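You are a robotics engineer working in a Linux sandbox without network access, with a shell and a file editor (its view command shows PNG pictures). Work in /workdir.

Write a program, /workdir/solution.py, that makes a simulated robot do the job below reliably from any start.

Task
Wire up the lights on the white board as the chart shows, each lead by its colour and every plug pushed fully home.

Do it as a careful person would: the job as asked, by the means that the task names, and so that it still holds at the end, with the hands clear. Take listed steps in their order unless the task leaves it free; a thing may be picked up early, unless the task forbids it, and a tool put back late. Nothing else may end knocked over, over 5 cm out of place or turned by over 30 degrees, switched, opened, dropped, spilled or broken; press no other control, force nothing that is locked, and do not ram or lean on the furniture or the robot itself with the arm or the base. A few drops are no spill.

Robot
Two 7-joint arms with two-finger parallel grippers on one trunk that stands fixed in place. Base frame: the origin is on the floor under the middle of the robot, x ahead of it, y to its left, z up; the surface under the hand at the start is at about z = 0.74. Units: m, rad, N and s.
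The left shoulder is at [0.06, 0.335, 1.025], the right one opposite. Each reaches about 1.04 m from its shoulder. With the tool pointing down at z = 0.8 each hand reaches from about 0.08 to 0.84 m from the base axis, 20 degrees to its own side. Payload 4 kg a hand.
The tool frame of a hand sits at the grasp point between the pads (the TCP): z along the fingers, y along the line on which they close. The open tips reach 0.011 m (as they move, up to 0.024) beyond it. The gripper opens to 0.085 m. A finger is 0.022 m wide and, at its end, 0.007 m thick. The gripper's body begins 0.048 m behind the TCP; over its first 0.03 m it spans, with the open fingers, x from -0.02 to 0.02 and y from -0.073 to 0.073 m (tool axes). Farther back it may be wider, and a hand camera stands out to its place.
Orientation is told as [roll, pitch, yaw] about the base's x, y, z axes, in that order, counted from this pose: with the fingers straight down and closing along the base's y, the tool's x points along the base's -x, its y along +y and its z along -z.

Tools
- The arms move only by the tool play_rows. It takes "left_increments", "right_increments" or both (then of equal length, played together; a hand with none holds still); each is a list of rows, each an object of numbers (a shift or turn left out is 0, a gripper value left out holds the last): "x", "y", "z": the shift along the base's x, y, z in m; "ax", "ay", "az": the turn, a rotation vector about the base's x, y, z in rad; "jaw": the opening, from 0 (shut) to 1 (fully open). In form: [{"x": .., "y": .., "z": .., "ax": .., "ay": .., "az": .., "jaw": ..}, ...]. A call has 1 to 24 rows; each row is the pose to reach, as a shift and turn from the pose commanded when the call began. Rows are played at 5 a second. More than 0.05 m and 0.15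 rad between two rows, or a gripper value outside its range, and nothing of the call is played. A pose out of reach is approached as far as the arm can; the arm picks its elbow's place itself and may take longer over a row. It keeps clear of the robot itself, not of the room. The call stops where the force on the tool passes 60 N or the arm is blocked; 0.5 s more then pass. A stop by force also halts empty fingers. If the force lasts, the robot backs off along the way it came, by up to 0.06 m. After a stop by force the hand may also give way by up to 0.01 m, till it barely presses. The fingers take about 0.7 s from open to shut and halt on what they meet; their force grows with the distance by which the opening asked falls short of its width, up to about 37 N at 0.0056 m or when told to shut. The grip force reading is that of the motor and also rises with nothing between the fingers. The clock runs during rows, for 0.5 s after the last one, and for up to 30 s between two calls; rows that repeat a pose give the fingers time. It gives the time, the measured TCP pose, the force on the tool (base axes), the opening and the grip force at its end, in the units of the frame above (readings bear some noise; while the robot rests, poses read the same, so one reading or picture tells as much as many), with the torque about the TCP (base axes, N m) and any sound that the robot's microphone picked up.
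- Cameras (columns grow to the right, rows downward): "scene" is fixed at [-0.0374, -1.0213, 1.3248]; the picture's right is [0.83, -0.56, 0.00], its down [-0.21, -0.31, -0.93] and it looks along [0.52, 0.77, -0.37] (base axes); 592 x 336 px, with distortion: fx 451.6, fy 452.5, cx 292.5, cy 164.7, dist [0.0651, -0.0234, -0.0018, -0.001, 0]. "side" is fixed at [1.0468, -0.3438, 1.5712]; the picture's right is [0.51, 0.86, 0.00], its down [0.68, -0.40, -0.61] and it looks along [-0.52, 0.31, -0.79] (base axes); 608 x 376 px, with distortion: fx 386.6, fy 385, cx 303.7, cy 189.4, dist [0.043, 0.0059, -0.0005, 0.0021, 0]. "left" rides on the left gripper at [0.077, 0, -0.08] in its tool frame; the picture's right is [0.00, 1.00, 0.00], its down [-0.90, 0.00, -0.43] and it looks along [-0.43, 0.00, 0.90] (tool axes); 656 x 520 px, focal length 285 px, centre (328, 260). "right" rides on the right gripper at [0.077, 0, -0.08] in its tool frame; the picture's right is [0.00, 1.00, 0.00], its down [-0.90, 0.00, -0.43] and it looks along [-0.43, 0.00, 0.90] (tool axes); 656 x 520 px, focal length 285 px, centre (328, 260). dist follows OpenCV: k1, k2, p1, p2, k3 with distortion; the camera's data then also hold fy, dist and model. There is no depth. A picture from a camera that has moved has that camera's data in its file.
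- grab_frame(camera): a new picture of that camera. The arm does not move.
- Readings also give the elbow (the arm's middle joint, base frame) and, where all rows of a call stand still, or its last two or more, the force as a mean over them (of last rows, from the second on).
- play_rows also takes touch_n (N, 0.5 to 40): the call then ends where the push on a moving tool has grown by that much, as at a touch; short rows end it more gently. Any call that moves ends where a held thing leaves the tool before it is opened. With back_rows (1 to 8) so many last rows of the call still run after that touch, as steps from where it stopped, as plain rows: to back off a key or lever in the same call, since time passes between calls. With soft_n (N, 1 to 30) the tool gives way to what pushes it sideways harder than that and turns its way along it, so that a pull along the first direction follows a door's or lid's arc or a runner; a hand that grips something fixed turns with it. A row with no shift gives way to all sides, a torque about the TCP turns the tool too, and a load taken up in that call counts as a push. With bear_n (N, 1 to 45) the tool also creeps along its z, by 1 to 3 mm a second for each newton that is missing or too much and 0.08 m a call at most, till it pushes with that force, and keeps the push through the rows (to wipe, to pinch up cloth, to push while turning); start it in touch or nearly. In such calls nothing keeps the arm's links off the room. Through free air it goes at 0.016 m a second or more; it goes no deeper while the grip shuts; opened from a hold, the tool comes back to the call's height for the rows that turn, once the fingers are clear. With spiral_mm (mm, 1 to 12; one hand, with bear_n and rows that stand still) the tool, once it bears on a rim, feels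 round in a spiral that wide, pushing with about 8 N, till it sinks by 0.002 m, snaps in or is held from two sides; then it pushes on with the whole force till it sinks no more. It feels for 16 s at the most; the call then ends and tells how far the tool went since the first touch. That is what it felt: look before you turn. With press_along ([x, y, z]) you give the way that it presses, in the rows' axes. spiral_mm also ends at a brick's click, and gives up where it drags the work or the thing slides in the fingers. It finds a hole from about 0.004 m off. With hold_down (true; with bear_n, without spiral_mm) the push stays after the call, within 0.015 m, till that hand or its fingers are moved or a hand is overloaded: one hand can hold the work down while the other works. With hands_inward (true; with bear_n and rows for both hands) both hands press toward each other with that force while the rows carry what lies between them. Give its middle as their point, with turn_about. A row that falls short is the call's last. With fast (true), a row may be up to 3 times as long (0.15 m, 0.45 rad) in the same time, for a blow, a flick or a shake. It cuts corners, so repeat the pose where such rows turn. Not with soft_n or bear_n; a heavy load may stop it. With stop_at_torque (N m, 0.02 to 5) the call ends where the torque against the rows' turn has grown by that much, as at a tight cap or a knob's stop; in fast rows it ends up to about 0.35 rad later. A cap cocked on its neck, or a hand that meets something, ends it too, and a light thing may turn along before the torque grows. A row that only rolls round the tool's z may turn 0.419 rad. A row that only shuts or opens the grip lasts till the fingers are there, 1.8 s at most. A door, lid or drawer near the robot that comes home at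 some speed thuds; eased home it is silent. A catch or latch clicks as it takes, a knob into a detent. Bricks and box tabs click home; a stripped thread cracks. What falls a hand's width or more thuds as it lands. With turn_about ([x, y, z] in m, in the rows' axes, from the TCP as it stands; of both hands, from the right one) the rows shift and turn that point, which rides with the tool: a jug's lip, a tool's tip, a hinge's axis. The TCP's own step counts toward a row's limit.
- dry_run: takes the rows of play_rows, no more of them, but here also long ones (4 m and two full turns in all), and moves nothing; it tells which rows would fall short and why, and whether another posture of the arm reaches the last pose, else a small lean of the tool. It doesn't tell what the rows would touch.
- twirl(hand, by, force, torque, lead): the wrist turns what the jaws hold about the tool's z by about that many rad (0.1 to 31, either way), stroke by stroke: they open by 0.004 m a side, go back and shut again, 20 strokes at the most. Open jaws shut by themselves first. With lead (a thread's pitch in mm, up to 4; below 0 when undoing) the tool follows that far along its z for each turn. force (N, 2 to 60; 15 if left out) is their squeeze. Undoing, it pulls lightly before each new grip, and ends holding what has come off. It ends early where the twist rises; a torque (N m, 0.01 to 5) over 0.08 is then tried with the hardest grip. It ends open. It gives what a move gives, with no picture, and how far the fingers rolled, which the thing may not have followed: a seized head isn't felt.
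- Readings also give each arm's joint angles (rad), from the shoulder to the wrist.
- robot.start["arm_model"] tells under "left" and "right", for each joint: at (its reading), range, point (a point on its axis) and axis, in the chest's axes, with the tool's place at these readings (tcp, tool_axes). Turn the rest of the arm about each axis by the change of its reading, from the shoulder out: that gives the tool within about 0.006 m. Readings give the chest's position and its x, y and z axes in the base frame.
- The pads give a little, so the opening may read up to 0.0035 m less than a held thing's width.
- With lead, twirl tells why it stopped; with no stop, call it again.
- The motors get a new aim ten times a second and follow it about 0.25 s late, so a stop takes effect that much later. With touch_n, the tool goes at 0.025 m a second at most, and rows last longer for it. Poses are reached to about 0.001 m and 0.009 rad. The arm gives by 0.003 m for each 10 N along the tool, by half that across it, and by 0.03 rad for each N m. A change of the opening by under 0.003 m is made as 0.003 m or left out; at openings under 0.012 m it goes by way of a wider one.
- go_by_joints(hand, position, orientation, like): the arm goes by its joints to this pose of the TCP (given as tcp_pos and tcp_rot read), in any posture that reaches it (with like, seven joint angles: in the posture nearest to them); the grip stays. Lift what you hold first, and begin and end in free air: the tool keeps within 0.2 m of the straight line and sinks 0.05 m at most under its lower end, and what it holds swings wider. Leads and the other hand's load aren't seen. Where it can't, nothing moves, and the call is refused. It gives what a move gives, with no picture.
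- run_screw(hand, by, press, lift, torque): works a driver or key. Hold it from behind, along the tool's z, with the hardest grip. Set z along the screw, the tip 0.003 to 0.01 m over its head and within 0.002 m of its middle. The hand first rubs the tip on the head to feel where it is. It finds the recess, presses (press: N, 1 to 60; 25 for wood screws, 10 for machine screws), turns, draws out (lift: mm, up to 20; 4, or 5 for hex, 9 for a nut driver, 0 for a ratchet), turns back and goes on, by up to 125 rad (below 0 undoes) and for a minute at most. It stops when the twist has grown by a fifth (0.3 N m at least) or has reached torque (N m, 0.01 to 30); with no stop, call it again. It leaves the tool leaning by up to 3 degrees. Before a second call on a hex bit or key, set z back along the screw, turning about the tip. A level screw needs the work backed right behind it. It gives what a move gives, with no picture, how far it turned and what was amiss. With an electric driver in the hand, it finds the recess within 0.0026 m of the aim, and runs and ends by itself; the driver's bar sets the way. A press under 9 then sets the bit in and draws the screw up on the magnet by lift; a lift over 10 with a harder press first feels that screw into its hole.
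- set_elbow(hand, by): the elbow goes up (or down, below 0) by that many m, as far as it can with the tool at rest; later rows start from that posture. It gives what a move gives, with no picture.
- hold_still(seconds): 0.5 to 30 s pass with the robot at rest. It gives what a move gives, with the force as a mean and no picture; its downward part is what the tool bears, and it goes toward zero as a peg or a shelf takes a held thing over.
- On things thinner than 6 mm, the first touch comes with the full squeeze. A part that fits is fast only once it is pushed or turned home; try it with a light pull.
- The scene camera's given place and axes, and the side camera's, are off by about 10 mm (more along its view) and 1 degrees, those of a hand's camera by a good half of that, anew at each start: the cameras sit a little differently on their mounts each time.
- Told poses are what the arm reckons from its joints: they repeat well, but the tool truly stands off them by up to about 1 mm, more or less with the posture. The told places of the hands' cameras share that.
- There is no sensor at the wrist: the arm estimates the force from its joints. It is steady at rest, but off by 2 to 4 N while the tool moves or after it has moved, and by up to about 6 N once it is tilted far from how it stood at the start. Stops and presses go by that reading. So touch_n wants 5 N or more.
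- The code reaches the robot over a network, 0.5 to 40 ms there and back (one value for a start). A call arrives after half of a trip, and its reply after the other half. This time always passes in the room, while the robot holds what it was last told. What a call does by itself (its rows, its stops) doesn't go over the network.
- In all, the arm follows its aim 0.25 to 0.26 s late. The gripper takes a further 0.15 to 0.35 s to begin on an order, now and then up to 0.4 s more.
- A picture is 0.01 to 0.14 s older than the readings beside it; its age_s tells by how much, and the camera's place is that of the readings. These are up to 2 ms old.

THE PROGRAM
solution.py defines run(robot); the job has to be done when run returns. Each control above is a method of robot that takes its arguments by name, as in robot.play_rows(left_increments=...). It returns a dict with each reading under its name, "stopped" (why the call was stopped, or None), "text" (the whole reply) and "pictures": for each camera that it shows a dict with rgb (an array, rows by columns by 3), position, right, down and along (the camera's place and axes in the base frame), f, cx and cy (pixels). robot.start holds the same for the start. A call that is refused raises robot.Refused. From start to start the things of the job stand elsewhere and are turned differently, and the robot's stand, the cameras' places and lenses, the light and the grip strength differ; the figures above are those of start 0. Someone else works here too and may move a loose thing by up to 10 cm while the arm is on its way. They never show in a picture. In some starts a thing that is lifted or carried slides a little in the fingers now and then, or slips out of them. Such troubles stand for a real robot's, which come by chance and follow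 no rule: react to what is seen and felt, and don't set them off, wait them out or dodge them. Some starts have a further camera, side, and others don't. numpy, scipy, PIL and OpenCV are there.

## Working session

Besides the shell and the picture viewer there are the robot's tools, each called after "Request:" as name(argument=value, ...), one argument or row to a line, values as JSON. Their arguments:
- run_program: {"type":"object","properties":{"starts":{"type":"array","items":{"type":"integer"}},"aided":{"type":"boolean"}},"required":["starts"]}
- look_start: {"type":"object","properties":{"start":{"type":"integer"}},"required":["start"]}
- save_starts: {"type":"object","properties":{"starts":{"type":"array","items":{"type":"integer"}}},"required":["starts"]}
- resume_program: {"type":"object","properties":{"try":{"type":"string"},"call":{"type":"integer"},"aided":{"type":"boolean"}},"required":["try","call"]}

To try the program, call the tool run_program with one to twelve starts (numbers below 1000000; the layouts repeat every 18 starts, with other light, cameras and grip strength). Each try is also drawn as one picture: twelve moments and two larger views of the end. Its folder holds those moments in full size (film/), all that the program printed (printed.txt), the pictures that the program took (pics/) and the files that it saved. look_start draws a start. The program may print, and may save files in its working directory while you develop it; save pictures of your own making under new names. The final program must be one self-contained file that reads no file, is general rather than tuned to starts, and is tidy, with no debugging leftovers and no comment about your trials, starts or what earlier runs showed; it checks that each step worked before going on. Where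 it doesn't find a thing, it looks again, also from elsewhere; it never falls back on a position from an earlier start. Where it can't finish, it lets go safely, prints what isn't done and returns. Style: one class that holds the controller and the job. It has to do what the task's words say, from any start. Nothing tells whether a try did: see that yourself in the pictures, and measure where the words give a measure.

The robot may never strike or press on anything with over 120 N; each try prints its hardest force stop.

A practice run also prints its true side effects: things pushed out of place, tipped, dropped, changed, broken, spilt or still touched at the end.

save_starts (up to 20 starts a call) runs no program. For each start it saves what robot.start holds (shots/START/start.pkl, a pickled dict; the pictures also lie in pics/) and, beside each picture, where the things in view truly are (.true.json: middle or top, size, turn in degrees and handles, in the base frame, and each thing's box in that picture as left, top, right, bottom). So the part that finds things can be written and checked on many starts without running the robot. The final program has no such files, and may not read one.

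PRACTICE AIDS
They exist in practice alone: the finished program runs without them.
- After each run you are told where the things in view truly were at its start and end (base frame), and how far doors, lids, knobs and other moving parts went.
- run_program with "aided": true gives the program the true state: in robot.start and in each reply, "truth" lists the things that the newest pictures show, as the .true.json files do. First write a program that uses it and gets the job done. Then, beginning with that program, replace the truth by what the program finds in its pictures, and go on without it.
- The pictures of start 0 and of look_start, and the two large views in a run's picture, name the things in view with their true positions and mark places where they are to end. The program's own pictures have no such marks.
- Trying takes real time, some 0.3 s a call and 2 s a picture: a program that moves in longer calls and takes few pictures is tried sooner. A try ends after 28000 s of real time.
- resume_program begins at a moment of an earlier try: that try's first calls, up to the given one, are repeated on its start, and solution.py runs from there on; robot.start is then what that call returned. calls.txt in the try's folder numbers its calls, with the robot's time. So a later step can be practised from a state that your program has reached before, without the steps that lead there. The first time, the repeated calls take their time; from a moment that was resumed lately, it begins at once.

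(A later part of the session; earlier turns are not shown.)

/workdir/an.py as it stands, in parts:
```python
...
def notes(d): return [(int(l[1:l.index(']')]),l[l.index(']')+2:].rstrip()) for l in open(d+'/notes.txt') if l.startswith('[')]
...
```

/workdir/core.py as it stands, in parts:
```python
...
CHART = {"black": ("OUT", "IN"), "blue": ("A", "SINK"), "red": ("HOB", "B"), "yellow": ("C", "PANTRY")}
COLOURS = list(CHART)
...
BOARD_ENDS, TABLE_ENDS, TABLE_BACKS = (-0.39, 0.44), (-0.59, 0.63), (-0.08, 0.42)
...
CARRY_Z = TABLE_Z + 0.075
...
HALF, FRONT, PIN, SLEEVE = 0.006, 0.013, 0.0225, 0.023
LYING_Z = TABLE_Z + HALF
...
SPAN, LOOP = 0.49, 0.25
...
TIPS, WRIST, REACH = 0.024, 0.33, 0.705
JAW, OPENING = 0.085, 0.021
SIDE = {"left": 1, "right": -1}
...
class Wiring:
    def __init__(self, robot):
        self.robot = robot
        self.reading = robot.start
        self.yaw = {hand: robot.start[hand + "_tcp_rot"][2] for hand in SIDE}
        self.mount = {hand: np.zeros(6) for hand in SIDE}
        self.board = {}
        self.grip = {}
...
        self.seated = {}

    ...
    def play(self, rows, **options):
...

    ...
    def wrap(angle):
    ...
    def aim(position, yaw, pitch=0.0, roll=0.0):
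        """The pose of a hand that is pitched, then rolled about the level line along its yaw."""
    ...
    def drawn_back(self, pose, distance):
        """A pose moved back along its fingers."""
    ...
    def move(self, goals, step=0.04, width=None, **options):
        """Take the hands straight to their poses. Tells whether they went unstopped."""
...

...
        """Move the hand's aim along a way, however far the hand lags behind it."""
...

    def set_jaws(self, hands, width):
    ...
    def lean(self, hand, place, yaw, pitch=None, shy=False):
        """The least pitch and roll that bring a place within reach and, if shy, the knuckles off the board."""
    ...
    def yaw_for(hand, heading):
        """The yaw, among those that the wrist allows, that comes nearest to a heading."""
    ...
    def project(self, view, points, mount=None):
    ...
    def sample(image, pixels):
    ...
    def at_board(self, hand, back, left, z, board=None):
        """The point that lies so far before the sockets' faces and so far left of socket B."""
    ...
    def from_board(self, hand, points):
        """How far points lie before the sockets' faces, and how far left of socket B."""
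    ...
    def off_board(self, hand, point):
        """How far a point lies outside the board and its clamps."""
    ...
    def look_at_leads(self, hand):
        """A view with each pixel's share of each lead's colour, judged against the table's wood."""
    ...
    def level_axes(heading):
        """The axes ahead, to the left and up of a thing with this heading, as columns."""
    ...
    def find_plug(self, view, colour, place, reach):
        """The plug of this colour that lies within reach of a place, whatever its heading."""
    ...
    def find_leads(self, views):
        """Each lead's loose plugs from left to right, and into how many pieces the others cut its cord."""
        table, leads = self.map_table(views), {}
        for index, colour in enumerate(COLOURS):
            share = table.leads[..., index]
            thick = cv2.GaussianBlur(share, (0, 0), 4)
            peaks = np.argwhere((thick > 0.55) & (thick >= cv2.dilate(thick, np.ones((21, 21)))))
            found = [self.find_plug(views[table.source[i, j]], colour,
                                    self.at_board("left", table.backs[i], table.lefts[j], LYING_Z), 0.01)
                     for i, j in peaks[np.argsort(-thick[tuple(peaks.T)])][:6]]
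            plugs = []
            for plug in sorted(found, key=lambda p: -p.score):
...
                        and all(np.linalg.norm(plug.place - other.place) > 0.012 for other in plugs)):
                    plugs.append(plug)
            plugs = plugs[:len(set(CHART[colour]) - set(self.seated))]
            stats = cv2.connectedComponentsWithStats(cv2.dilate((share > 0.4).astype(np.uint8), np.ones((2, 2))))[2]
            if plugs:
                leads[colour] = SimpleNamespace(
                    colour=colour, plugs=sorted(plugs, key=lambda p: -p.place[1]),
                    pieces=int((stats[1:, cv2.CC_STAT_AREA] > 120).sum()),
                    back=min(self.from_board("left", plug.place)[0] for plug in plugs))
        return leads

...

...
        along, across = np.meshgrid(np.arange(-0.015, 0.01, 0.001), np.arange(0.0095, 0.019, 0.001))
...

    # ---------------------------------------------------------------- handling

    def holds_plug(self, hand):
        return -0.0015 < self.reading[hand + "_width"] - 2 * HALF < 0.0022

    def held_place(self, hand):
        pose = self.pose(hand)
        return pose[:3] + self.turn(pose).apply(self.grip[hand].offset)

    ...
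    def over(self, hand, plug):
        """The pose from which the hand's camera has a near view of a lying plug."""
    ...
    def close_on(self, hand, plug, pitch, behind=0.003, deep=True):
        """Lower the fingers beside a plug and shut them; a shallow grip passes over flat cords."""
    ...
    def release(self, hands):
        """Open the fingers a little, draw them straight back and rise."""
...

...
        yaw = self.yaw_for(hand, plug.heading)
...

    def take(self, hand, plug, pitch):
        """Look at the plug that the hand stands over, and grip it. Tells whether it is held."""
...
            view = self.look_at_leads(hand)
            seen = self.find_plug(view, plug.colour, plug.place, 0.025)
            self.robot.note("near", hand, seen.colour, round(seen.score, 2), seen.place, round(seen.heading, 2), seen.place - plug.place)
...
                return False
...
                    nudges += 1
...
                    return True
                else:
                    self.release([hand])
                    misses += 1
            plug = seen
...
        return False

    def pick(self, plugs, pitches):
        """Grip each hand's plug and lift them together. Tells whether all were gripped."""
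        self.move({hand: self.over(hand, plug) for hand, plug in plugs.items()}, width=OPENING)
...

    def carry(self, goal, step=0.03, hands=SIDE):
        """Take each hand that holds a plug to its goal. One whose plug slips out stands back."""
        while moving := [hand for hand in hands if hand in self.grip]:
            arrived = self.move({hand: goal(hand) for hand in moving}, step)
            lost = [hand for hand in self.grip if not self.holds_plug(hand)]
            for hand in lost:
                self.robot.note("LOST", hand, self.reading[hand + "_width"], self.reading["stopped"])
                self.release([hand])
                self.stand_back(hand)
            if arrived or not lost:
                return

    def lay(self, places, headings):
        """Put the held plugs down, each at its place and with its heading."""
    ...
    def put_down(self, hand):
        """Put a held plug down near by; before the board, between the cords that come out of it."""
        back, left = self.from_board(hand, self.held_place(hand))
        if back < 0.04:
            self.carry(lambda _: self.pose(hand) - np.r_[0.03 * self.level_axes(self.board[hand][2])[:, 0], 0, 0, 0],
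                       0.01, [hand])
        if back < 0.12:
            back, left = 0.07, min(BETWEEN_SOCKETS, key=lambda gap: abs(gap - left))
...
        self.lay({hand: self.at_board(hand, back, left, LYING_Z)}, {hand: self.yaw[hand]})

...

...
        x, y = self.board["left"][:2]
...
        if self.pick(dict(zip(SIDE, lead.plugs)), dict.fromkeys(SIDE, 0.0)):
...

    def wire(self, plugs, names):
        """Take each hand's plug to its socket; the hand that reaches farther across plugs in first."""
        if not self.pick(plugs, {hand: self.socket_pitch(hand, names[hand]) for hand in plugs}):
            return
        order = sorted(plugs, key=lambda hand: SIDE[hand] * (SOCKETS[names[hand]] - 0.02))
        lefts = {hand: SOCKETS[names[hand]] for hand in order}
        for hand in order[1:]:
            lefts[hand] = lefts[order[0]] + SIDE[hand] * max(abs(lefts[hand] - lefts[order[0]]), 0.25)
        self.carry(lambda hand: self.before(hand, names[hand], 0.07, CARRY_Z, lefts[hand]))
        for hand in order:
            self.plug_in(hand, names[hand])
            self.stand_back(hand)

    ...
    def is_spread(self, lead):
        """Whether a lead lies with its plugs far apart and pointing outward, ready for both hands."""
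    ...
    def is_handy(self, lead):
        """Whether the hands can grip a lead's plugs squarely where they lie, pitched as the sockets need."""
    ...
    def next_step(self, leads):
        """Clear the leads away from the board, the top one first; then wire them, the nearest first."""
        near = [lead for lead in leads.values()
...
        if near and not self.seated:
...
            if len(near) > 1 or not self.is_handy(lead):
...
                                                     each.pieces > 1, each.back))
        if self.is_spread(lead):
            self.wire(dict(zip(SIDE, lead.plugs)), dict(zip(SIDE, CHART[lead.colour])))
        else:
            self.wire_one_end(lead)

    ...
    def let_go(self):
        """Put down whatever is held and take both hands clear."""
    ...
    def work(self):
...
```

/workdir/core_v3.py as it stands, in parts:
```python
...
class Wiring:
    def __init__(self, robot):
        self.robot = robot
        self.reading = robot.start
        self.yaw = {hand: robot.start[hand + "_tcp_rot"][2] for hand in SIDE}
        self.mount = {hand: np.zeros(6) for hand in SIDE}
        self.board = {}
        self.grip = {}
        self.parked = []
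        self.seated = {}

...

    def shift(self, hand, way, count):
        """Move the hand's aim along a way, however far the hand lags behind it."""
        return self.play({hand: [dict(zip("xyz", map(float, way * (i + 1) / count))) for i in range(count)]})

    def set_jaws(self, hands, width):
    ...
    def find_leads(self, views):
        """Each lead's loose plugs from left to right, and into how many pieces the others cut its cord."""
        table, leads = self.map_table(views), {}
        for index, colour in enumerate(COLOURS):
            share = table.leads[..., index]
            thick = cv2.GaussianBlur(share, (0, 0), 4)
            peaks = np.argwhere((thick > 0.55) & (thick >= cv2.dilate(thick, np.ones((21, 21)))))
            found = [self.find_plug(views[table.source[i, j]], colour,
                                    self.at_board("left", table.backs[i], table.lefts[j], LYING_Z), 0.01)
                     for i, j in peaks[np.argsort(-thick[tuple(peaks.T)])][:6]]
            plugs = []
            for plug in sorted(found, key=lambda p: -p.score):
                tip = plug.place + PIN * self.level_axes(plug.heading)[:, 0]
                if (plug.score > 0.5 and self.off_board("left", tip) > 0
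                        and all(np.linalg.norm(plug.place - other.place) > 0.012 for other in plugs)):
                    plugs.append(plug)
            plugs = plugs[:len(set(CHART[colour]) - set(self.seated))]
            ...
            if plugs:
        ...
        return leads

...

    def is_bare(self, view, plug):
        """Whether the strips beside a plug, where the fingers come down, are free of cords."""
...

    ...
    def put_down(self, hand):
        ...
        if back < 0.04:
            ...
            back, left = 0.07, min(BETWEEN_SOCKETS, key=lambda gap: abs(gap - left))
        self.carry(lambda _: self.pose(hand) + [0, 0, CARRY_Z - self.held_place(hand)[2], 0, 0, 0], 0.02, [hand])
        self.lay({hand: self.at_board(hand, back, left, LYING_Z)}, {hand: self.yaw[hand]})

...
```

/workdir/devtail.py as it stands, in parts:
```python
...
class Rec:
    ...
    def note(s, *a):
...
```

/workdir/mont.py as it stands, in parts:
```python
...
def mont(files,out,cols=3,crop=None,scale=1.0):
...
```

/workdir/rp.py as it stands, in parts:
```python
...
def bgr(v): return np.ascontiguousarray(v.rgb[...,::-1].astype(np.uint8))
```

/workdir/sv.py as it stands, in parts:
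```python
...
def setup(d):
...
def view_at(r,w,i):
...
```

```bash
cd /workdir && cp core.py core_v3.py && python - <<'E'
s=open('core.py').read()
def rep(a,b):
    global s
    assert s.count(a)==1,(s.count(a),a)
    s=s.replace(a,b)
rep('''        self.parked = []
''','''        self.parked = dict.fromkeys(COLOURS, 0)
        self.missed = dict.fromkeys(COLOURS, 0)
''')
rep('''                tip = plug.place + PIN * self.level_axes(plug.heading)[:, 0]
                if (plug.score > 0.5 and self.off_board("left", tip) > 0
''','''                front = plug.place + (FRONT + 0.003) * self.level_axes(plug.heading)[:, 0]
                if (plug.score > 0.5 and self.off_board("left", front) > 0
''')
i=s.index('    def is_bare('); j=s.index('    # ---------------------------------------------------------------- handling')
s=s[:i]+'''    def clutter(self, view, plug, side):
        """The share of the strip beside a plug, where a finger comes down, that other leads cover."""
        along, across = np.meshgrid(np.arange(-0.015, 0.01, 0.001), np.arange(0.0095, 0.019, 0.001))
        strip = np.dstack([along, side * across, np.full_like(along, -0.003)])
        shares = self.sample(view.leads, self.project(view, plug.place + strip @ self.level_axes(plug.heading).T))
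        return np.mean(shares.max(axis=2) > 0.7)

'''+s[j:]
i=s.index('    def take('); j=s.index('    def carry(')
s=s[:i]+'''    def nudge(self, hand, view, plug):
        """Make room for a finger: press on the plug with shut fingertips and slide it toward its freer side."""
        across = self.level_axes(plug.heading)[:, 1]
        side = min((1, -1), key=lambda side: self.clutter(view, plug, side)
                   - 50 * min(self.off_board(hand, plug.place + 0.015 * side * across), 0.03))
        yaw = self.yaw_for(hand, plug.heading)
        pose = self.aim(plug.place + [0, 0, HALF], yaw, *self.lean(hand, plug.place, yaw, shy=True))
        pose = self.drawn_back(pose, TIPS)
        if self.move({hand: self.drawn_back(pose, 0.035)}, width=0.0):
            self.move({hand: self.drawn_back(pose, -0.003)}, step=0.004, touch_n=6)
            self.robot.note("nudge", hand, side, self.pose(hand) - pose)
            if np.linalg.norm(self.pose(hand)[:3] - pose[:3]) < 0.007:
                self.shift(hand, 0.022 * side * across, 7, bear_n=6, press_along=[0.0, 0.0, -1.0])
        self.move({hand: self.drawn_back(self.pose(hand), 0.03)})

    def take(self, hand, plug, pitch):
        """Look at the plug that the hand stands over, and grip it. Tells whether it is held."""
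        misses = nudges = 0
        for _ in range(8):
            view = self.look_at_leads(hand)
            seen = self.find_plug(view, plug.colour, plug.place, 0.025)
            self.robot.note("near", hand, seen.colour, round(seen.score, 2), seen.place, round(seen.heading, 2), seen.place - plug.place)
            if seen.score < 0.5 or self.off_board(hand, seen.place) == 0:
                return False
            if np.linalg.norm(seen.place - plug.place) < 0.015 and abs(self.wrap(seen.heading - plug.heading)) < 0.5:
                bare = self.clutter(view, seen, 1) + self.clutter(view, seen, -1) < 0.05
                if nudges < misses or self.off_board(hand, seen.place) < 0.016:
                    self.nudge(hand, view, seen)
                    nudges += 1
                elif self.close_on(hand, seen, pitch, 0.003, deep=bare or misses % 2 == 1):
                    return True
                else:
                    self.release([hand])
                    misses += 1
            plug = seen
            self.move({hand: self.over(hand, plug)}, width=OPENING)
        return False

    def pick(self, plugs, pitches):
        """Grip each hand's plug and lift them together. Tells whether all were gripped."""
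        self.move({hand: self.over(hand, plug) for hand, plug in plugs.items()}, width=OPENING)
        for hand, plug in plugs.items():
            if not self.take(hand, plug, pitches[hand]):
                self.missed[plug.colour] += 1
                if self.grip:
                    self.release(list(self.grip))
                return False
        self.carry(self.lifted, 0.02)
        return True

    def lifted(self, hand):
        """The hand's pose that holds its plug where it is, but at carrying height."""
        return self.pose(hand) + [0, 0, CARRY_Z - self.held_place(hand)[2], 0, 0, 0]

'''+s[j:]
rep('''        self.carry(lambda _: self.pose(hand) + [0, 0, CARRY_Z - self.held_place(hand)[2], 0, 0, 0], 0.02, [hand])
''','''        self.carry(self.lifted, 0.02, [hand])
''')
rep('''    def shift(self, hand, way, count):
        """Move the hand's aim along a way, however far the hand lags behind it."""
        return self.play({hand: [dict(zip("xyz", map(float, way * (i + 1) / count))) for i in range(count)]})
''','''    def shift(self, hand, way, count, **options):
        """Move the hand's aim along a way, however far the hand lags behind it."""
        rows = [dict(zip("xyz", map(float, way * (i + 1) / count))) for i in range(count)]
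        return self.play({hand: rows}, **options)
''')
i=s.index('    def park('); j=s.index('    def wire(')
s=s[:i]+'''    def park(self, lead, leads):
        """Lay a lead out straight in a free place near the robot, beyond the reach of the others' loops."""
        x, y = self.board["left"][:2]
        backs = min(TABLE_BACKS[1] - 0.06, x - 0.295) - 0.035 * np.arange(len(CHART))
        slots = [{hand: self.at_board(hand, back, side * SPAN / 2 - y, LYING_Z) for hand, side in SIDE.items()}
                 for back in backs]
        others = [plug.place for other in leads.values() if other is not lead for plug in other.plugs]
        slot = max(slots, key=lambda slot: min([0.028] + [np.linalg.norm(place - other)
                                                          for place in slot.values() for other in others]))
        self.parked[lead.colour] += 1
        if self.pick(dict(zip(SIDE, lead.plugs)), dict.fromkeys(SIDE, 0.0)):
            self.lay(slot, {hand: side * 1.3 for hand, side in SIDE.items()})

'''+s[j:]
i=s.index('        near = [lead for'); j=s.index('        if self.is_spread(lead):\n            self.wire(')
s=s[:i]+'''        near = [lead for lead in leads.values()
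                if lead.back < LOOP and self.is_spread(lead) and self.parked[lead.colour] < 2]
        if near and not self.seated:
            lead = min(near, key=lambda each: (self.missed[each.colour], each.pieces, -each.back))
            if len(near) > 1 or not self.is_handy(lead):
                return self.park(lead, leads)
        lead = min(leads.values(), key=lambda each: (self.missed[each.colour], len(each.plugs), each.back > LOOP,
                                                     each.pieces > 1, each.back))
'''+s[j:]
open('core.py','w').write(s)
E
cat > t_drag.py <<'E'

def trial(r):
    w = Wiring(r)
    w.board = {'left': np.array([0.6352,0.0258,-0.0011]), 'right': np.array([0.6345,0.0262,0.0011])}
    w.mount = {'left': np.array([-0.0018,0.001,-0.0062,0.0077,0.005,-0.0077]), 'right': np.array([0.0001,-0.0035,0.0023,-0.0064,0.0045,0.003])}
    hand='left'
    plug = w.find_plug(w.look_at_leads(hand), 'yellow', np.array([0.459,0.212,0.746]), 0.025)
    print(w.take(hand, plug, 0.0))
    # lay it along the board, close to it, and take it again
    for back,left in ((0.022,0.12),):
        w.carry(w.lifted,0.02)
        place=w.at_board(hand,0.05,left,LYING_Z)
        w.lay({hand:place},{hand:1.57})
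        plug=SimpleNamespace(colour='yellow',place=place,heading=1.57)
        w.move({hand:w.over(hand,plug)})
        plug=w.find_plug(w.look_at_leads(hand),'yellow',place,0.025)
        # shove it against the board with shut fingers
        p0=w.drawn_back(w.aim(plug.place+[-0.025,0,-0.003],0.0,-0.4),TIPS+0.003)
        w.move({hand:w.drawn_back(p0,0.05)},width=0.0); w.move({hand:p0},step=0.01)
        p0[0]=p0[0]+(w.board[hand][0]-plug.place[0])-0.0
        w.move({hand:p0},step=0.004,touch_n=8)
        w.move({hand:w.drawn_back(w.pose(hand),0.05)})
        plug.place=w.at_board(hand,0.012,left,LYING_Z)
        w.move({hand:w.over(hand,plug)},width=OPENING)
        plug=w.find_plug(w.look_at_leads(hand),'yellow',plug.place,0.025)
        print('off board',w.off_board(hand,plug.place),plug.heading,plug.score)
        print(w.take(hand, plug, 0.0))
        w.let_go()
E
cat core.py devtail.py t_drag.py > solution.py
```

```text
(no output)
```

Request:
resume_program(
  try="012_start2033",
  call=120,
)

```text
start 2033: the program ran to its end; ended at 214 s after 58 calls; force stops 0; side effects: none; picture: runs/014_start2033/film.png
truly, at the start (base frame, m): black lead middle [0.557, -0.019, 0.745]; black plug middle [0.563, 0.232, 0.747], turned -93.0 degrees; black plug middle [0.549, -0.271, 0.746], turned 23.0 degrees; blue lead middle [0.546, -0.09, 0.743]; blue plug middle [0.478, 0.152, 0.746], turned -119.0 degrees; blue plug middle [0.614, -0.332, 0.746], turned -87.0 degrees; red lead middle [0.579, 0.062, 0.744]; red plug middle [0.589, 0.312, 0.746], turned 0.0 degrees; red plug middle [0.547, -0.184, 0.746], turned -107.0 degrees; yellow lead middle [0.573, 0.058, 0.744]; yellow plug middle [0.541, 0.307, 0.746], turned 9.0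 degrees; yellow plug middle [0.607, -0.19, 0.746], turned -159.0 degrees
truly, at the end (base frame, m): black lead middle [0.386, 0.033, 0.744]; black plug middle [0.517, 0.234, 0.746], turned 110.0 degrees; black plug middle [0.367, -0.181, 0.746], turned 101.0 degrees; blue lead middle [0.302, 0.0, 0.744]; blue plug middle [0.294, 0.25, 0.746], turned 113.0 degrees; red lead middle [0.362, -0.002, 0.746]; red plug middle [0.35, 0.242, 0.746], turned -132.0 degrees; red plug middle [0.327, -0.247, 0.746], turned -88.0 degrees; yellow lead middle [0.437, 0.042, 0.745]; yellow plug middle [0.573, 0.161, 0.747], turned -177.0 degrees; yellow plug middle [0.529, -0.119, 0.746], turned -151.0 degrees
True
off board 0.025030572128833868 0.5585053606381853 0.7075873613357544
True
```

```bash
cd /workdir && cut -c1-200 runs/014_start2033/notes.txt; python mont.py runs/014_start2033/pics/*left.png -c 4 -s 0.6 -r 130 100 530 450
```

```text
[4] near left yellow 0.74 [0.4586 0.2118 0.746 ] 0.68 [-0.0002  0.      0.    ]
[13] near left yellow 0.76 [0.459  0.2126 0.746 ] 0.63 [0.0004 0.0008 0.    ]
[15] nudge left 1 [ 0.0003 -0.0002  0.      0.      0.002   0.0017]
[20] near left yellow 0.88 [0.454  0.2202 0.746 ] 0.72 [-0.005   0.0076  0.    ]
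[24] grip left yellow [ 0.0031  0.     -0.0247] 0.0 0.0 True 0.0119
[43] near left yellow 0.83 [0.6129 0.1752 0.746 ] 0.56 [0.0026 0.0016 0.    ]
[47] grip left yellow [ 0.003   0.     -0.0248] 0.0 -0.35 True 0.0132
```

View /workdir/v/m.png

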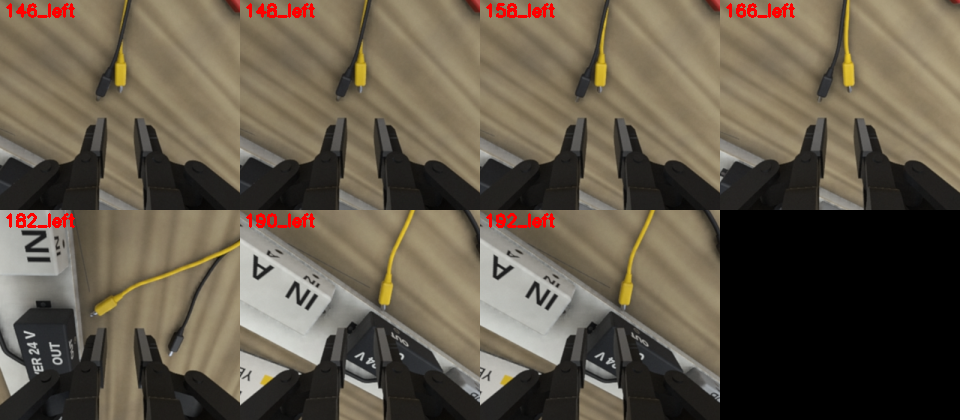

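```bash
cd /workdir && cat > t_fault.py <<'E'

class Faulty(Wiring):
    def __init__(s, r):
        super().__init__(r)
        s.rng = np.random.default_rng(int(r.start['pictures']['left']['rgb'].sum()) % 100000)
        s.drops = 0; s.slides = 0; s.armed = False
    def carry(s, goal, step=0.03, hands=SIDE):
        s.armed = True
        try: return super().carry(goal, step, hands)
        finally: s.armed = False
    def move(s, goals, step=0.04, width=None, **o):
        if s.armed and s.grip and all(h in s.grip for h in goals):
            s.armed = False
            h = list(goals)[s.rng.integers(len(goals))]
            if s.drops < DROPS and s.rng.random() < PDROP:
                s.drops += 1; f = s.rng.uniform(0.3, 1.0)
                super().move({k: s.pose(k) + f * (goals[k] - s.pose(k)) for k in goals}, step)
                s.robot.note('FAULT drop', h, np.round(s.from_board(h, s.held_place(h)), 3), round(s.held_place(h)[2], 3))
                s.set_jaws([h], 0.035); s.set_jaws([h], 0.0)
                return False
            if s.slides < SLIDES and s.rng.random() < PSLIDE:
                s.slides += 1; d = s.rng.uniform(-1, 1, 3) * [0.004, 0, 0.005]
                s.grip[h].offset = s.grip[h].offset + d
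                s.robot.note('FAULT slide', h, d)
        return super().move(goals, step, width, **o)
DROPS, PDROP, SLIDES, PSLIDE = 3, 0.08, 4, 0.1
def trial(r):
    w = Faulty(r); w.work(); print('drops', w.drops, 'slides', w.slides)
E
cat core.py devtail.py t_fault.py > solution.py
cat > ck.py <<'E'
import sys,glob,re
for d in sorted(glob.glob('runs/%s_start*'%sys.argv[1]),key=lambda x:int(x.split('start')[1])):
    L=open(d+'/notes.txt').read().splitlines(); print('==',d,sum('SURVEY' in l for l in L),'surveys')
    for l in L:
        f=l.split()
        if len(f)<2: continue
        if f[1] in('FAULT','LOST','SHORT','nudge'): print('  ',l[:110])
        elif f[1]=='near' and float(f[4])<0.65: print('  ',l[:110])
        elif f[1]=='grip' and not 0.0112<float(f[-1])<0.0135: print('  ',l[:110])
        elif f[1]=='seat' and (float(f[3])<0.6 or abs(float(f[4]))>0.0018): print('  ',l)
        elif f[1]=='push' and ((float(f[3])>0.0075 and float(f[4])>17) or float(f[4])>28 or 'stop' in l): print('  ',l[:110])
E
```

```text
(no output)
```

Request:
run_program(
  starts=[1,2,4,5,6,7],
  aided=true,
)

```text
start 1: the program ran to its end; ended at 483 s after 424 calls; force stops 0; side effects: none; picture: runs/015_start1/film.png
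truly, at the start (base frame, m): black lead middle [0.563, -0.03, 0.743]; black plug middle [0.538, 0.221, 0.746], turned -37.0 degrees; black plug middle [0.587, -0.28, 0.746], turned -134.0 degrees; blue lead middle [0.482, -0.097, 0.744]; blue plug middle [0.503, 0.149, 0.746], turned -136.0 degrees; blue plug middle [0.498, -0.347, 0.746], turned -80.0 degrees; red lead middle [0.582, 0.048, 0.743]; red plug middle [0.59, 0.3, 0.746], turned -133.0 degrees; red plug middle [0.574, -0.203, 0.746], turned -92.0 degrees; yellow lead middle [0.465, 0.088, 0.743]; yellow plug middle [0.472, 0.335, 0.746], turned 0.0 degrees; yellow plug middle [0.536, -0.148, 0.746], turned 109.0 degrees
truly, at the end (base frame, m): black lead middle [0.492, 0.1, 0.752]; black plug middle [0.622, 0.155, 0.771], turned -109.0 degrees; black plug middle [0.622, 0.052, 0.771], turned -95.0 degrees; blue lead middle [0.495, -0.074, 0.755]; blue plug middle [0.622, 0.014, 0.771], turned -78.0 degrees; blue plug middle [0.622, -0.17, 0.771], turned 54.0 degrees; red lead middle [0.515, 0.136, 0.757]; red plug middle [0.622, 0.295, 0.771], turned 58.0 degrees; red plug middle [0.622, -0.024, 0.771], turned -76.0 degrees; yellow lead middle [0.502, -0.182, 0.753]; yellow plug middle [0.622, -0.062, 0.771], turned -91.0 degrees; yellow plug middle [0.622, -0.295, 0.771], turned -135.0 degrees
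All plugs are home.
drops 2 slides 3

start 2: the program ran to its end; ended at 608 s after 525 calls; force stops 0; side effects: none; picture: runs/015_start2/film.png
truly, at the start (base frame, m): black lead middle [0.573, -0.079, 0.743]; black plug middle [0.544, 0.171, 0.746], turned -12.0 degrees; black plug middle [0.602, -0.329, 0.746], turned -151.0 degrees; blue lead middle [0.507, -0.146, 0.744]; blue plug middle [0.444, 0.096, 0.746], turned 165.0 degrees; blue plug middle [0.552, -0.392, 0.746], turned -12.0 degrees; red lead middle [0.586, 0.054, 0.743]; red plug middle [0.569, 0.305, 0.746], turned -134.0 degrees; red plug middle [0.604, -0.197, 0.746], turned -99.0 degrees; yellow lead middle [0.5, -0.022, 0.743]; yellow plug middle [0.529, 0.226, 0.746], turned -96.0 degrees; yellow plug middle [0.457, -0.267, 0.746], turned -91.0 degrees
truly, at the end (base frame, m): black lead middle [0.491, 0.099, 0.753]; black plug middle [0.622, 0.155, 0.771], turned -35.0 degrees; black plug middle [0.622, 0.052, 0.771], turned -63.0 degrees; blue lead middle [0.496, -0.072, 0.754]; blue plug middle [0.622, 0.014, 0.771], turned 118.0 degrees; blue plug middle [0.622, -0.17, 0.771], turned -138.0 degrees; red lead middle [0.516, 0.137, 0.753]; red plug middle [0.622, 0.295, 0.771], turned -29.0 degrees; red plug middle [0.622, -0.024, 0.771], turned -118.0 degrees; yellow lead middle [0.501, -0.178, 0.752]; yellow plug middle [0.622, -0.062, 0.771], turned -59.0 degrees; yellow plug middle [0.622, -0.295, 0.771], turned -164.0 degrees
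All plugs are home.
drops 3 slides 3

start 4: the program ran to its end; ended at 501 s after 455 calls; force stops 0; side effects: none; picture: runs/015_start4/film.png
truly, at the start (base frame, m): black lead middle [0.59, -0.105, 0.743]; black plug middle [0.583, 0.146, 0.746], turned -52.0 degrees; black plug middle [0.591, -0.357, 0.746], turned -124.0 degrees; blue lead middle [0.519, -0.058, 0.743]; blue plug middle [0.536, 0.193, 0.746], turned -134.0 degrees; blue plug middle [0.503, -0.309, 0.746], turned -140.0 degrees; red lead middle [0.636, -0.017, 0.743]; red plug middle [0.619, 0.235, 0.746], turned -140.0 degrees; red plug middle [0.653, -0.268, 0.746], turned -106.0 degrees; yellow lead middle [0.589, 0.047, 0.744]; yellow plug middle [0.603, 0.295, 0.746], turned -154.0 degrees; yellow plug middle [0.574, -0.198, 0.746], turned -144.0 degrees
truly, at the end (base frame, m): black lead middle [0.542, 0.046, 0.754]; black plug middle [0.672, 0.105, 0.771], turned -130.0 degrees; black plug middle [0.672, 0.002, 0.771], turned 171.0 degrees; blue lead middle [0.546, -0.123, 0.754]; blue plug middle [0.672, -0.036, 0.771], turned 115.0 degrees; blue plug middle [0.672, -0.22, 0.771], turned -28.0 degrees; red lead middle [0.566, 0.087, 0.753]; red plug middle [0.672, 0.245, 0.771], turned 154.0 degrees; red plug middle [0.672, -0.074, 0.771], turned -178.0 degrees; yellow lead middle [0.551, -0.228, 0.753]; yellow plug middle [0.672, -0.112, 0.771], turned -89.0 degrees; yellow plug middle [0.672, -0.345, 0.771], turned 5.0 degrees
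All plugs are home.
drops 3 slides 2

start 5: the program ran to its end; ended at 546 s after 463 calls; force stops 0; side effects: none; picture: runs/015_start5/film.png
truly, at the start (base frame, m): black lead middle [0.603, 0.07, 0.744]; black plug middle [0.648, 0.317, 0.746], turned 30.0 degrees; black plug middle [0.552, -0.176, 0.746], turned -124.0 degrees; blue lead middle [0.604, 0.0, 0.744]; blue plug middle [0.617, 0.246, 0.746], turned -105.0 degrees; blue plug middle [0.632, -0.249, 0.746], turned 11.0 degrees; red lead middle [0.665, 0.141, 0.743]; red plug middle [0.654, 0.393, 0.746], turned -166.0 degrees; red plug middle [0.677, -0.11, 0.746], turned 116.0 degrees; yellow lead middle [0.605, 0.071, 0.743]; yellow plug middle [0.597, 0.32, 0.746], turned 140.0 degrees; yellow plug middle [0.594, -0.178, 0.746], turned 102.0 degrees
truly, at the end (base frame, m): black lead middle [0.591, 0.201, 0.754]; black plug middle [0.722, 0.255, 0.771], turned 152.0 degrees; black plug middle [0.722, 0.152, 0.771], turned -91.0 degrees; blue lead middle [0.595, 0.028, 0.754]; blue plug middle [0.722, 0.114, 0.771], turned -8.0 degrees; blue plug middle [0.722, -0.07, 0.771], turned -24.0 degrees; red lead middle [0.616, 0.237, 0.753]; red plug middle [0.722, 0.395, 0.771], turned -9.0 degrees; red plug middle [0.722, 0.076, 0.771], turned -92.0 degrees; yellow lead middle [0.601, -0.078, 0.753]; yellow plug middle [0.722, 0.038, 0.771], turned -86.0 degrees; yellow plug middle [0.722, -0.195, 0.771], turned -146.0 degrees
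All plugs are home.
drops 3 slides 4

start 6: the program ran to its end; ended at 580 s after 515 calls; force stops 0; side effects: none; picture: runs/015_start6/film.png
truly, at the start (base frame, m): black lead middle [0.568, -0.123, 0.743]; black plug middle [0.55, 0.128, 0.746], turned -20.0 degrees; black plug middle [0.584, -0.374, 0.746], turned -146.0 degrees; blue lead middle [0.478, -0.024, 0.743]; blue plug middle [0.474, 0.227, 0.746], turned -130.0 degrees; blue plug middle [0.481, -0.276, 0.746], turned -136.0 degrees; red lead middle [0.587, 0.018, 0.743]; red plug middle [0.571, 0.269, 0.746], turned -133.0 degrees; red plug middle [0.603, -0.233, 0.746], turned -85.0 degrees; yellow lead middle [0.515, 0.052, 0.743]; yellow plug middle [0.507, 0.303, 0.746], turned -118.0 degrees; yellow plug middle [0.524, -0.2, 0.746], turned -43.0 degrees; wiring chart middle [0.882, -0.094, 0.873], turned -97.0 degrees
truly, at the end (base frame, m): black lead middle [0.491, 0.099, 0.752]; black plug middle [0.622, 0.155, 0.77], turned 3.0 degrees; black plug middle [0.622, 0.052, 0.77], turned 178.0 degrees; blue lead middle [0.496, -0.072, 0.754]; blue plug middle [0.622, 0.014, 0.771], turned -162.0 degrees; blue plug middle [0.622, -0.17, 0.771], turned -119.0 degrees; red lead middle [0.516, 0.137, 0.753]; red plug middle [0.622, 0.295, 0.771], turned 28.0 degrees; red plug middle [0.622, -0.024, 0.771], turned 126.0 degrees; yellow lead middle [0.501, -0.177, 0.753]; yellow plug middle [0.622, -0.062, 0.771], turned 34.0 degrees; yellow plug middle [0.622, -0.295, 0.771], turned -79.0 degrees
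All plugs are home.
drops 3 slides 4

start 7: the program ran to its end; ended at 648 s after 568 calls; force stops 0; side effects: none; picture: runs/015_start7/film.png
truly, at the start (base frame, m): black lead middle [0.564, -0.158, 0.743]; black plug middle [0.544, 0.093, 0.746], turned -98.0 degrees; black plug middle [0.583, -0.409, 0.746], turned -131.0 degrees; blue lead middle [0.474, -0.061, 0.743]; blue plug middle [0.483, 0.191, 0.746], turned -132.0 degrees; blue plug middle [0.466, -0.312, 0.746], turned -139.0 degrees; red lead middle [0.588, 0.029, 0.743]; red plug middle [0.579, 0.281, 0.746], turned -140.0 degrees; red plug middle [0.598, -0.222, 0.746], turned -133.0 degrees; yellow lead middle [0.573, -0.075, 0.743]; yellow plug middle [0.553, 0.177, 0.746], turned -154.0 degrees; yellow plug middle [0.603, -0.324, 0.746], turned 43.0 degrees
truly, at the end (base frame, m): black lead middle [0.494, 0.059, 0.753]; black plug middle [0.622, 0.105, 0.771], turned -7.0 degrees; black plug middle [0.622, 0.002, 0.771], turned -91.0 degrees; blue lead middle [0.496, -0.12, 0.753]; blue plug middle [0.622, -0.036, 0.771], turned -94.0 degrees; blue plug middle [0.622, -0.22, 0.77], turned -179.0 degrees; red lead middle [0.516, 0.086, 0.754]; red plug middle [0.622, 0.245, 0.771], turned -17.0 degrees; red plug middle [0.622, -0.074, 0.771], turned -23.0 degrees; yellow lead middle [0.502, -0.228, 0.753]; yellow plug middle [0.622, -0.112, 0.771], turned 29.0 degrees; yellow plug middle [0.622, -0.345, 0.771], turned -124.0 degrees
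All plugs are home.
drops 3 slides 4
```

```bash
cd /workdir && python ck.py 015
```

```text
== runs/015_start1 8 surveys
   [74] FAULT drop right [ 0.339 -0.221] 0.775
   [76] LOST right 0.0 None
   [110] FAULT slide left [ 0.0022 -0.     -0.0037]
   [282] FAULT drop left [ 0.042 -0.039] 0.789
   [284] LOST left 0.0 None
   [322] FAULT slide left [ 0.0032 -0.      0.    ]
   [325] FAULT slide left [-0.0011  0.      0.0001]
== runs/015_start2 11 surveys
   [72] FAULT drop right [ 0.085 -0.368] 0.781
   [74] LOST right 0.0 None
   [82] FAULT drop left [0.339 0.268] 0.752
   [141] FAULT drop right [ 0.178 -0.244] 0.799
   [143] LOST right 0.0 None
   [207] FAULT slide left [ 0.0019 -0.      0.0029]
   [271] FAULT slide right [ 0.0002 -0.     -0.001 ]
   [286] FAULT slide left [-0.0015  0.      0.0038]
   [287] SHORT left HOB [-0.0013 -0.0004  0.0038]
== runs/015_start4 9 surveys
   [71] FAULT slide right [ 0.0008 -0.      0.001 ]
   [134] FAULT drop left [0.29  0.318] 0.779
   [136] LOST left 0.0 None
   [142] FAULT drop right [ 0.29  -0.172] 0.751
   [274] FAULT drop left [0.033 0.178] 0.773
   [276] LOST left 0.0 None
   [411] FAULT slide right [ 0.0011  0.     -0.001 ]
== runs/015_start5 9 surveys
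   [73] FAULT drop right [ 0.335 -0.321] 0.815
   [75] LOST right 0.0 None
   [80] FAULT drop left [0.36  0.168] 0.759
   [82] LOST left 0.0 None
   [111] FAULT drop right [ 0.22  -0.277] 0.815
   [113] LOST right 0.0 None
   [224] FAULT slide left [-0.0004 -0.     -0.0023]
   [261] FAULT slide right [-0.001  -0.      0.0036]
   [263] FAULT slide left [0.0013 0.     0.0002]
   [281] push right 0.0109 22.6  
   [312] FAULT slide right [-0.0028  0.     -0.001 ]
== runs/015_start6 11 surveys
   [74] FAULT drop right [ 0.339 -0.221] 0.77
   [76] LOST right 0.0 None
   [108] FAULT slide left [-0.0017  0.     -0.0007]
   [200] FAULT slide right [ 0.0025 -0.      0.0005]
   [313] FAULT drop left [ 0.036 -0.039] 0.776
   [315] LOST left 0.0 None
   [321] FAULT slide right [-0.0039 -0.     -0.0048]
   [322] SHORT right PANTRY [-0.0032 -0.0007 -0.0041]
   [323] FAULT slide right [-0.003  -0.      0.0034]
   [353] FAULT drop left [ 0.044 -0.039] 0.794
   [355] LOST left 0.0 None
== runs/015_start7 11 surveys
   [102] FAULT drop left [0.091 0.166] 0.774
   [104] LOST left 0.0 None
   [110] FAULT slide right [-0.0017  0.     -0.0046]
   [145] nudge right 1 [ 0.0008 -0.     -0.0003 -0.004   0.     -0.0053]
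   [161] nudge right 1 [ 0.0005  0.0004 -0.0004  0.     -0.003   0.0028]
   [177] nudge right 1 [ 0.0003 -0.0004 -0.0005  0.      0.002  -0.0003]
   [193] nudge right 1 [-0.     -0.0001 -0.0006 -0.003   0.     -0.0012]
   [223] FAULT slide right [-0.0005 -0.      0.0047]
   [287] FAULT drop left [ 0.032 -0.038] 0.772
   [289] LOST left 0.0 None
   [297] FAULT drop right [ 0.033 -0.27 ] 0.773
   [299] LOST right 0.0 None
   [325] FAULT slide right [ 0.001  -0.      0.0009]
   [358] FAULT slide right [ 0.0009  0.     -0.0004]
```

```bash
cd /workdir && awk -F'[][]' '$2>=120 && $2<=240' runs/015_start7/notes.txt | cut -c1-210; python d3.py runs/015_start7 133 165 | cut -c1-130; python - <<'E'
from sv import *
d='runs/015_start7'
r,w=setup(d)
ims=[]
for i,t in notes(d):
    if t.startswith('near right') and 130<i<240:
        v=view_at(r,w,i-1); im=bgr(v)[120:400,180:480].copy(); cv2.putText(im,str(i),(3,16),0,0.6,(0,0,255),2); ims.append(im)
mont(ims,'v/m.png',5)
E
```

```text
[125] SURVEY {'black': (1, [0.69, 0.77]), 'blue': (1, [0.91, 0.88]), 'red': (1, [0.87, 0.86]), 'yellow': (1, [0.86, 0.83])} {'black': 1, 'blue': 1, 'red': 0, 'yellow': 0} []
[128] near left black 0.76 [0.5488 0.1135 0.746 ] 1.76 [ 0.     -0.0006  0.    ]
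[132] grip left black [ 0.0028 -0.     -0.0228] 0.0 0.0 False 0.012
[134] near right black 0.75 [ 0.3102 -0.2671  0.746 ] -1.76 [ 0.0002 -0.0016  0.    ]
[143] near right black 0.73 [ 0.3096 -0.2671  0.746 ] -1.8 [-0.0006  0.      0.    ]
[145] nudge right 1 [ 0.0008 -0.     -0.0003 -0.004   0.     -0.0053]
[150] near right black 0.82 [ 0.312  -0.2697  0.746 ] -1.76 [ 0.0024 -0.0026  0.    ]
[159] near right black 0.8 [ 0.312  -0.2697  0.746 ] -1.76 [0. 0. 0.]
[161] nudge right 1 [ 0.0005  0.0004 -0.0004  0.     -0.003   0.0028]
[166] near right black 0.87 [ 0.313  -0.2717  0.746 ] -1.76 [ 0.001 -0.002  0.   ]
[175] near right black 0.86 [ 0.3126 -0.2717  0.746 ] -1.8 [-0.0004  0.      0.    ]
[177] nudge right 1 [ 0.0003 -0.0004 -0.0005  0.      0.002  -0.0003]
[182] near right black 0.89 [ 0.3144 -0.2733  0.746 ] -1.76 [ 0.0018 -0.0016  0.    ]
[191] near right black 0.9 [ 0.3138 -0.2737  0.746 ] -1.76 [-0.0006 -0.0004  0.    ]
[193] nudge right 1 [-0.     -0.0001 -0.0006 -0.003   0.     -0.0012]
[209] SURVEY {'black': (1, [0.66, 0.88]), 'blue': (1, [0.91, 0.9]), 'red': (1, [0.86, 0.86]), 'yellow': (1, [0.86, 0.83])} {'black': 2, 'blue': 1, 'red': 0, 'yellow': 0} []
[212] near left red 0.88 [0.5785 0.281  0.746 ] 1.61 [-0.0006 -0.0002  0.    ]
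[216] grip left red [ 0.0024  0.     -0.0194] 0.0 0.0 True 0.012
[218] near right red 0.86 [ 0.598  -0.2228  0.746 ] -1.54 [ 0.001  -0.0002  0.    ]
[222] grip right red [ 0.0025  0.     -0.0234] 0.0 0.15 False 0.0128
[223] FAULT slide right [-0.0005 -0.      0.0047]
[239] SURVEY {'black': (2, [0.65, 0.81]), 'blue': (1, [0.91, 0.88]), 'red': (1, [0.88, 0.88]), 'yellow': (1, [0.85, 0.82])} {'black': 2, 'blue': 1, 'red': 1, 'yellow': 0} []
133 pic right
134 r 2 [0.3103, -0.2643, 0.809] [0.0, 0.005, -1.763] 0.0212 [-1.1, 1.9, -0.7]     157.4
135 r 1 [0.3107, -0.2643, 0.787] [-0.004, -0.002, -1.763] 0.0212 [0.6, 1.1, 0.9]     158.1
136 r 8 [0.3114, -0.2643, 0.7754] [-0.004, -0.003, -1.763] 0.0212 [0.8, 0.2, 1.6]  {'touch_n': 8} stopped in row 8 (right hand): t
137 r 2 [0.3114, -0.2643, 0.7755] [-0.002, -0.003, -1.763] 0.0212 [0.5, 0.7, 0.7]     161.1
138 r 1 [0.3115, -0.2644, 0.8006] [0.002, -0.004, -1.763] 0.0212 [0.2, 1.0, -1.6]     161.8
139 r 2 [0.311, -0.2643, 0.8554] [0.007, -0.002, -1.763] 0.0212 [0.9, 3.0, 0.0]     162.7
140 r 1 [0.3072, -0.2863, 0.8444] [-0.003, 0.004, -1.764] 0.0212 [1.0, 2.4, -0.2]     163.4
142 pic right
143 r 1 [0.3086, -0.2679, 0.8112] [-0.002, 0.002, -1.796] 0.0 [-0.3, 0.6, -1.9]     165.9
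144 r 10 [0.3104, -0.2671, 0.7757] [-0.004, 0.0, -1.803] 0.0 [0.0, 0.3, 0.3]  {'touch_n': 6} stopped in row 10 (right hand): the f
145 r 7 [0.3315, -0.2722, 0.773] [-0.005, 0.002, -1.804] 0.0 [-0.5, -0.4, 0.5]  {'bear_n': 6, 'press_along': [0.0, 0.0, -1.0]}   1
146 r 1 [0.3318, -0.2718, 0.8038] [0.002, 0.0, -1.803] 0.0 [-0.9, -0.4, 0.5]     171.2
147 r 2 [0.305, -0.2868, 0.8451] [0.0, -0.002, -1.794] 0.0208 [-1.3, 1.0, 1.0]     172.2
149 pic right
150 r 2 [0.3131, -0.2668, 0.8056] [0.0, 0.0, -1.768] 0.0208 [-1.1, 0.9, -0.5]     174.2
151 r 1 [0.3124, -0.2672, 0.7832] [0.004, 0.002, -1.759] 0.0208 [-0.5, -0.2, 1.0]     174.9
152 r 8 [0.3131, -0.2664, 0.7756] [0.004, 0.002, -1.759] 0.0208 [-0.8, -0.1, 2.3]  {'touch_n': 8} stopped in row 6 (right hand): t
153 r 2 [0.3131, -0.2665, 0.7756] [0.004, 0.002, -1.759] 0.0208 [-0.8, 0.1, 1.2]     177.6
154 r 1 [0.3122, -0.2672, 0.8011] [0.007, 0.0, -1.759] 0.0208 [0.2, -0.3, 0.5]     178.3
155 r 2 [0.3124, -0.2664, 0.8545] [0.005, 0.002, -1.759] 0.0208 [-0.4, 0.8, -1.3]     179.3
156 r 1 [0.308, -0.2896, 0.8454] [-0.002, -0.003, -1.768] 0.0208 [0.7, -0.2, 0.3]     180.0
158 pic right
159 r 1 [0.3118, -0.2697, 0.8107] [0.0, -0.001, -1.76] 0.0 [0.1, 1.9, -0.6]     182.4
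160 r 10 [0.3125, -0.2693, 0.7756] [0.0, -0.003, -1.76] 0.0 [1.2, 2.1, 0.4]  {'touch_n': 6} stopped in row 10 (right hand): the fo
161 r 7 [0.3335, -0.2738, 0.7716] [-0.001, 0.005, -1.766] 0.0 [-0.2, 1.9, -1.2]  {'bear_n': 6, 'press_along': [0.0, 0.0, -1.0]}   
162 r 1 [0.3335, -0.2738, 0.803] [0.002, 0.005, -1.766] 0.0 [0.7, 1.1, -0.7]     187.8
163 r 2 [0.3087, -0.2895, 0.8448] [0.0, -0.002, -1.766] 0.0208 [0.8, 1.6, -2.1]     188.8
```

View /workdir/v/m.png

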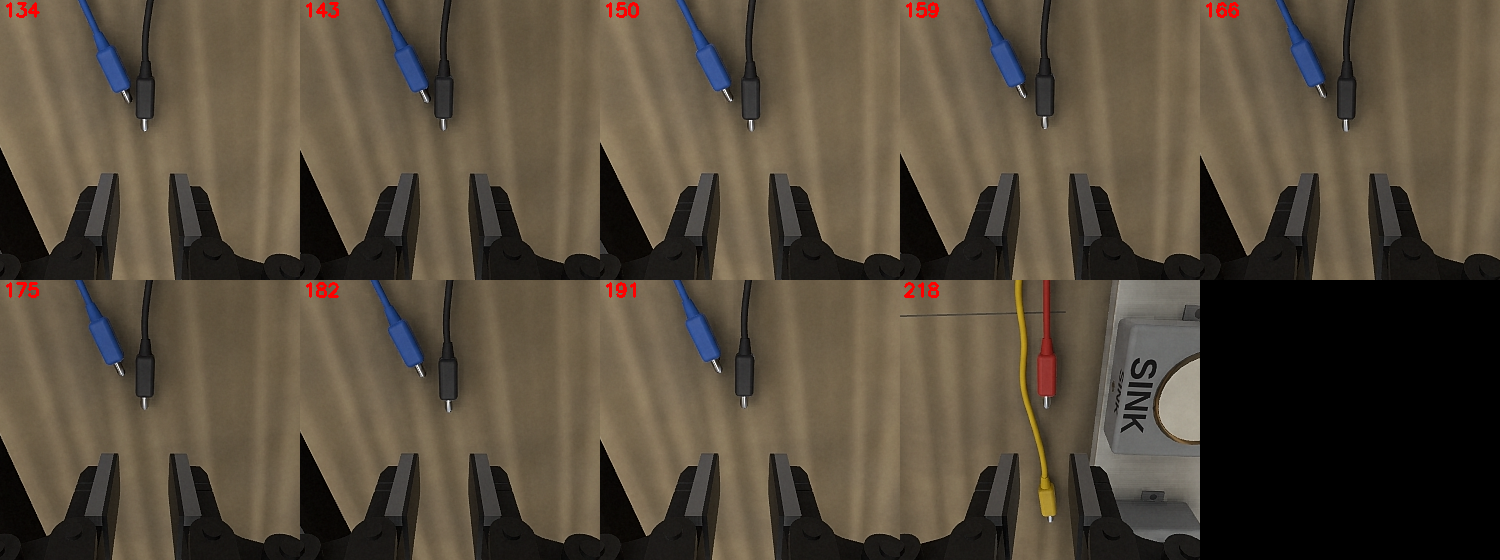

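```bash
cd /workdir && grep cal runs/015_start7/notes.txt; cat > t_drag.py <<'E'

def trial(r):
    import re
    w = Wiring(r)
    for h,b,m in CAL: w.board[h]=np.array(b); w.mount[h]=np.array(m)
    hand='right'
    plug = w.find_plug(w.look_at_leads(hand), 'black', np.array([0.3096,-0.2671,0.746]), 0.025)
    for dist,still,n,F,roll in ((0.022,6,7,6,0),(-0.022,6,7,6,0),(0.022,6,16,6,0),(-0.022,6,3,6,0),(0.022,6,7,15,0),(-0.022,6,7,15,0),(0.022,6,7,3,0),(-0.022,6,7,6,0.25),(0.022,6,7,6,0.25)):
        d = w.level_axes(plug.heading)[:,1]*dist
        yaw = w.yaw_for(hand, plug.heading)
        pose = w.drawn_back(w.aim(plug.place+[0,0,HALF], yaw,0,roll), TIPS)
        w.move({hand: w.drawn_back(pose, 0.012)}, width=0.0)
        w.move({hand: w.drawn_back(pose, -0.003)}, step=0.004, touch_n=6)
        z0=w.pose(hand)[:3]
        o=w.play({hand: [{}]*still+[dict(zip('xyz', map(float, d*(i+1)/n))) for i in range(n)]}, bear_n=F,press_along=[0.,0.,-1.])
        w.move({hand: w.drawn_back(w.pose(hand), 0.025)})
        w.move({hand: w.over(hand, plug)}, width=OPENING)
        new = w.find_plug(w.look_at_leads(hand), 'black', plug.place, 0.03)
        print(dist,still,n,F,roll, o[hand+'_contact_force'], o[hand+'_tcp_pos'][2], w.level_axes(plug.heading).T@(new.place-plug.place), round(new.heading-plug.heading,2), round(new.score,2))
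        plug=new
E
cat > mkcal.py <<'E'
import sys,re
out=[]
for l in open(sys.argv[1]+'/notes.txt'):
    if ' cal ' in l:
        g=re.findall(r'\[([^\]]*)\]',l); out.append((l.split()[2],[float(x) for x in g[1].split()],[float(x) for x in g[2].split()]))
print('CAL =',out)
E
(cat core.py devtail.py t_drag.py; python mkcal.py runs/015_start7) > solution.py
```

```text
[24] cal left [ 0.6344 -0.0732  0.001 ] [-0.0034  0.0008  0.0039 -0.0016  0.0036  0.0068] 7 27 0.42
[47] cal right [ 0.6351 -0.0745 -0.0024] [0.0013 0.0034 0.0052 0.0001 0.006  0.0004] 7 28 0.31
```

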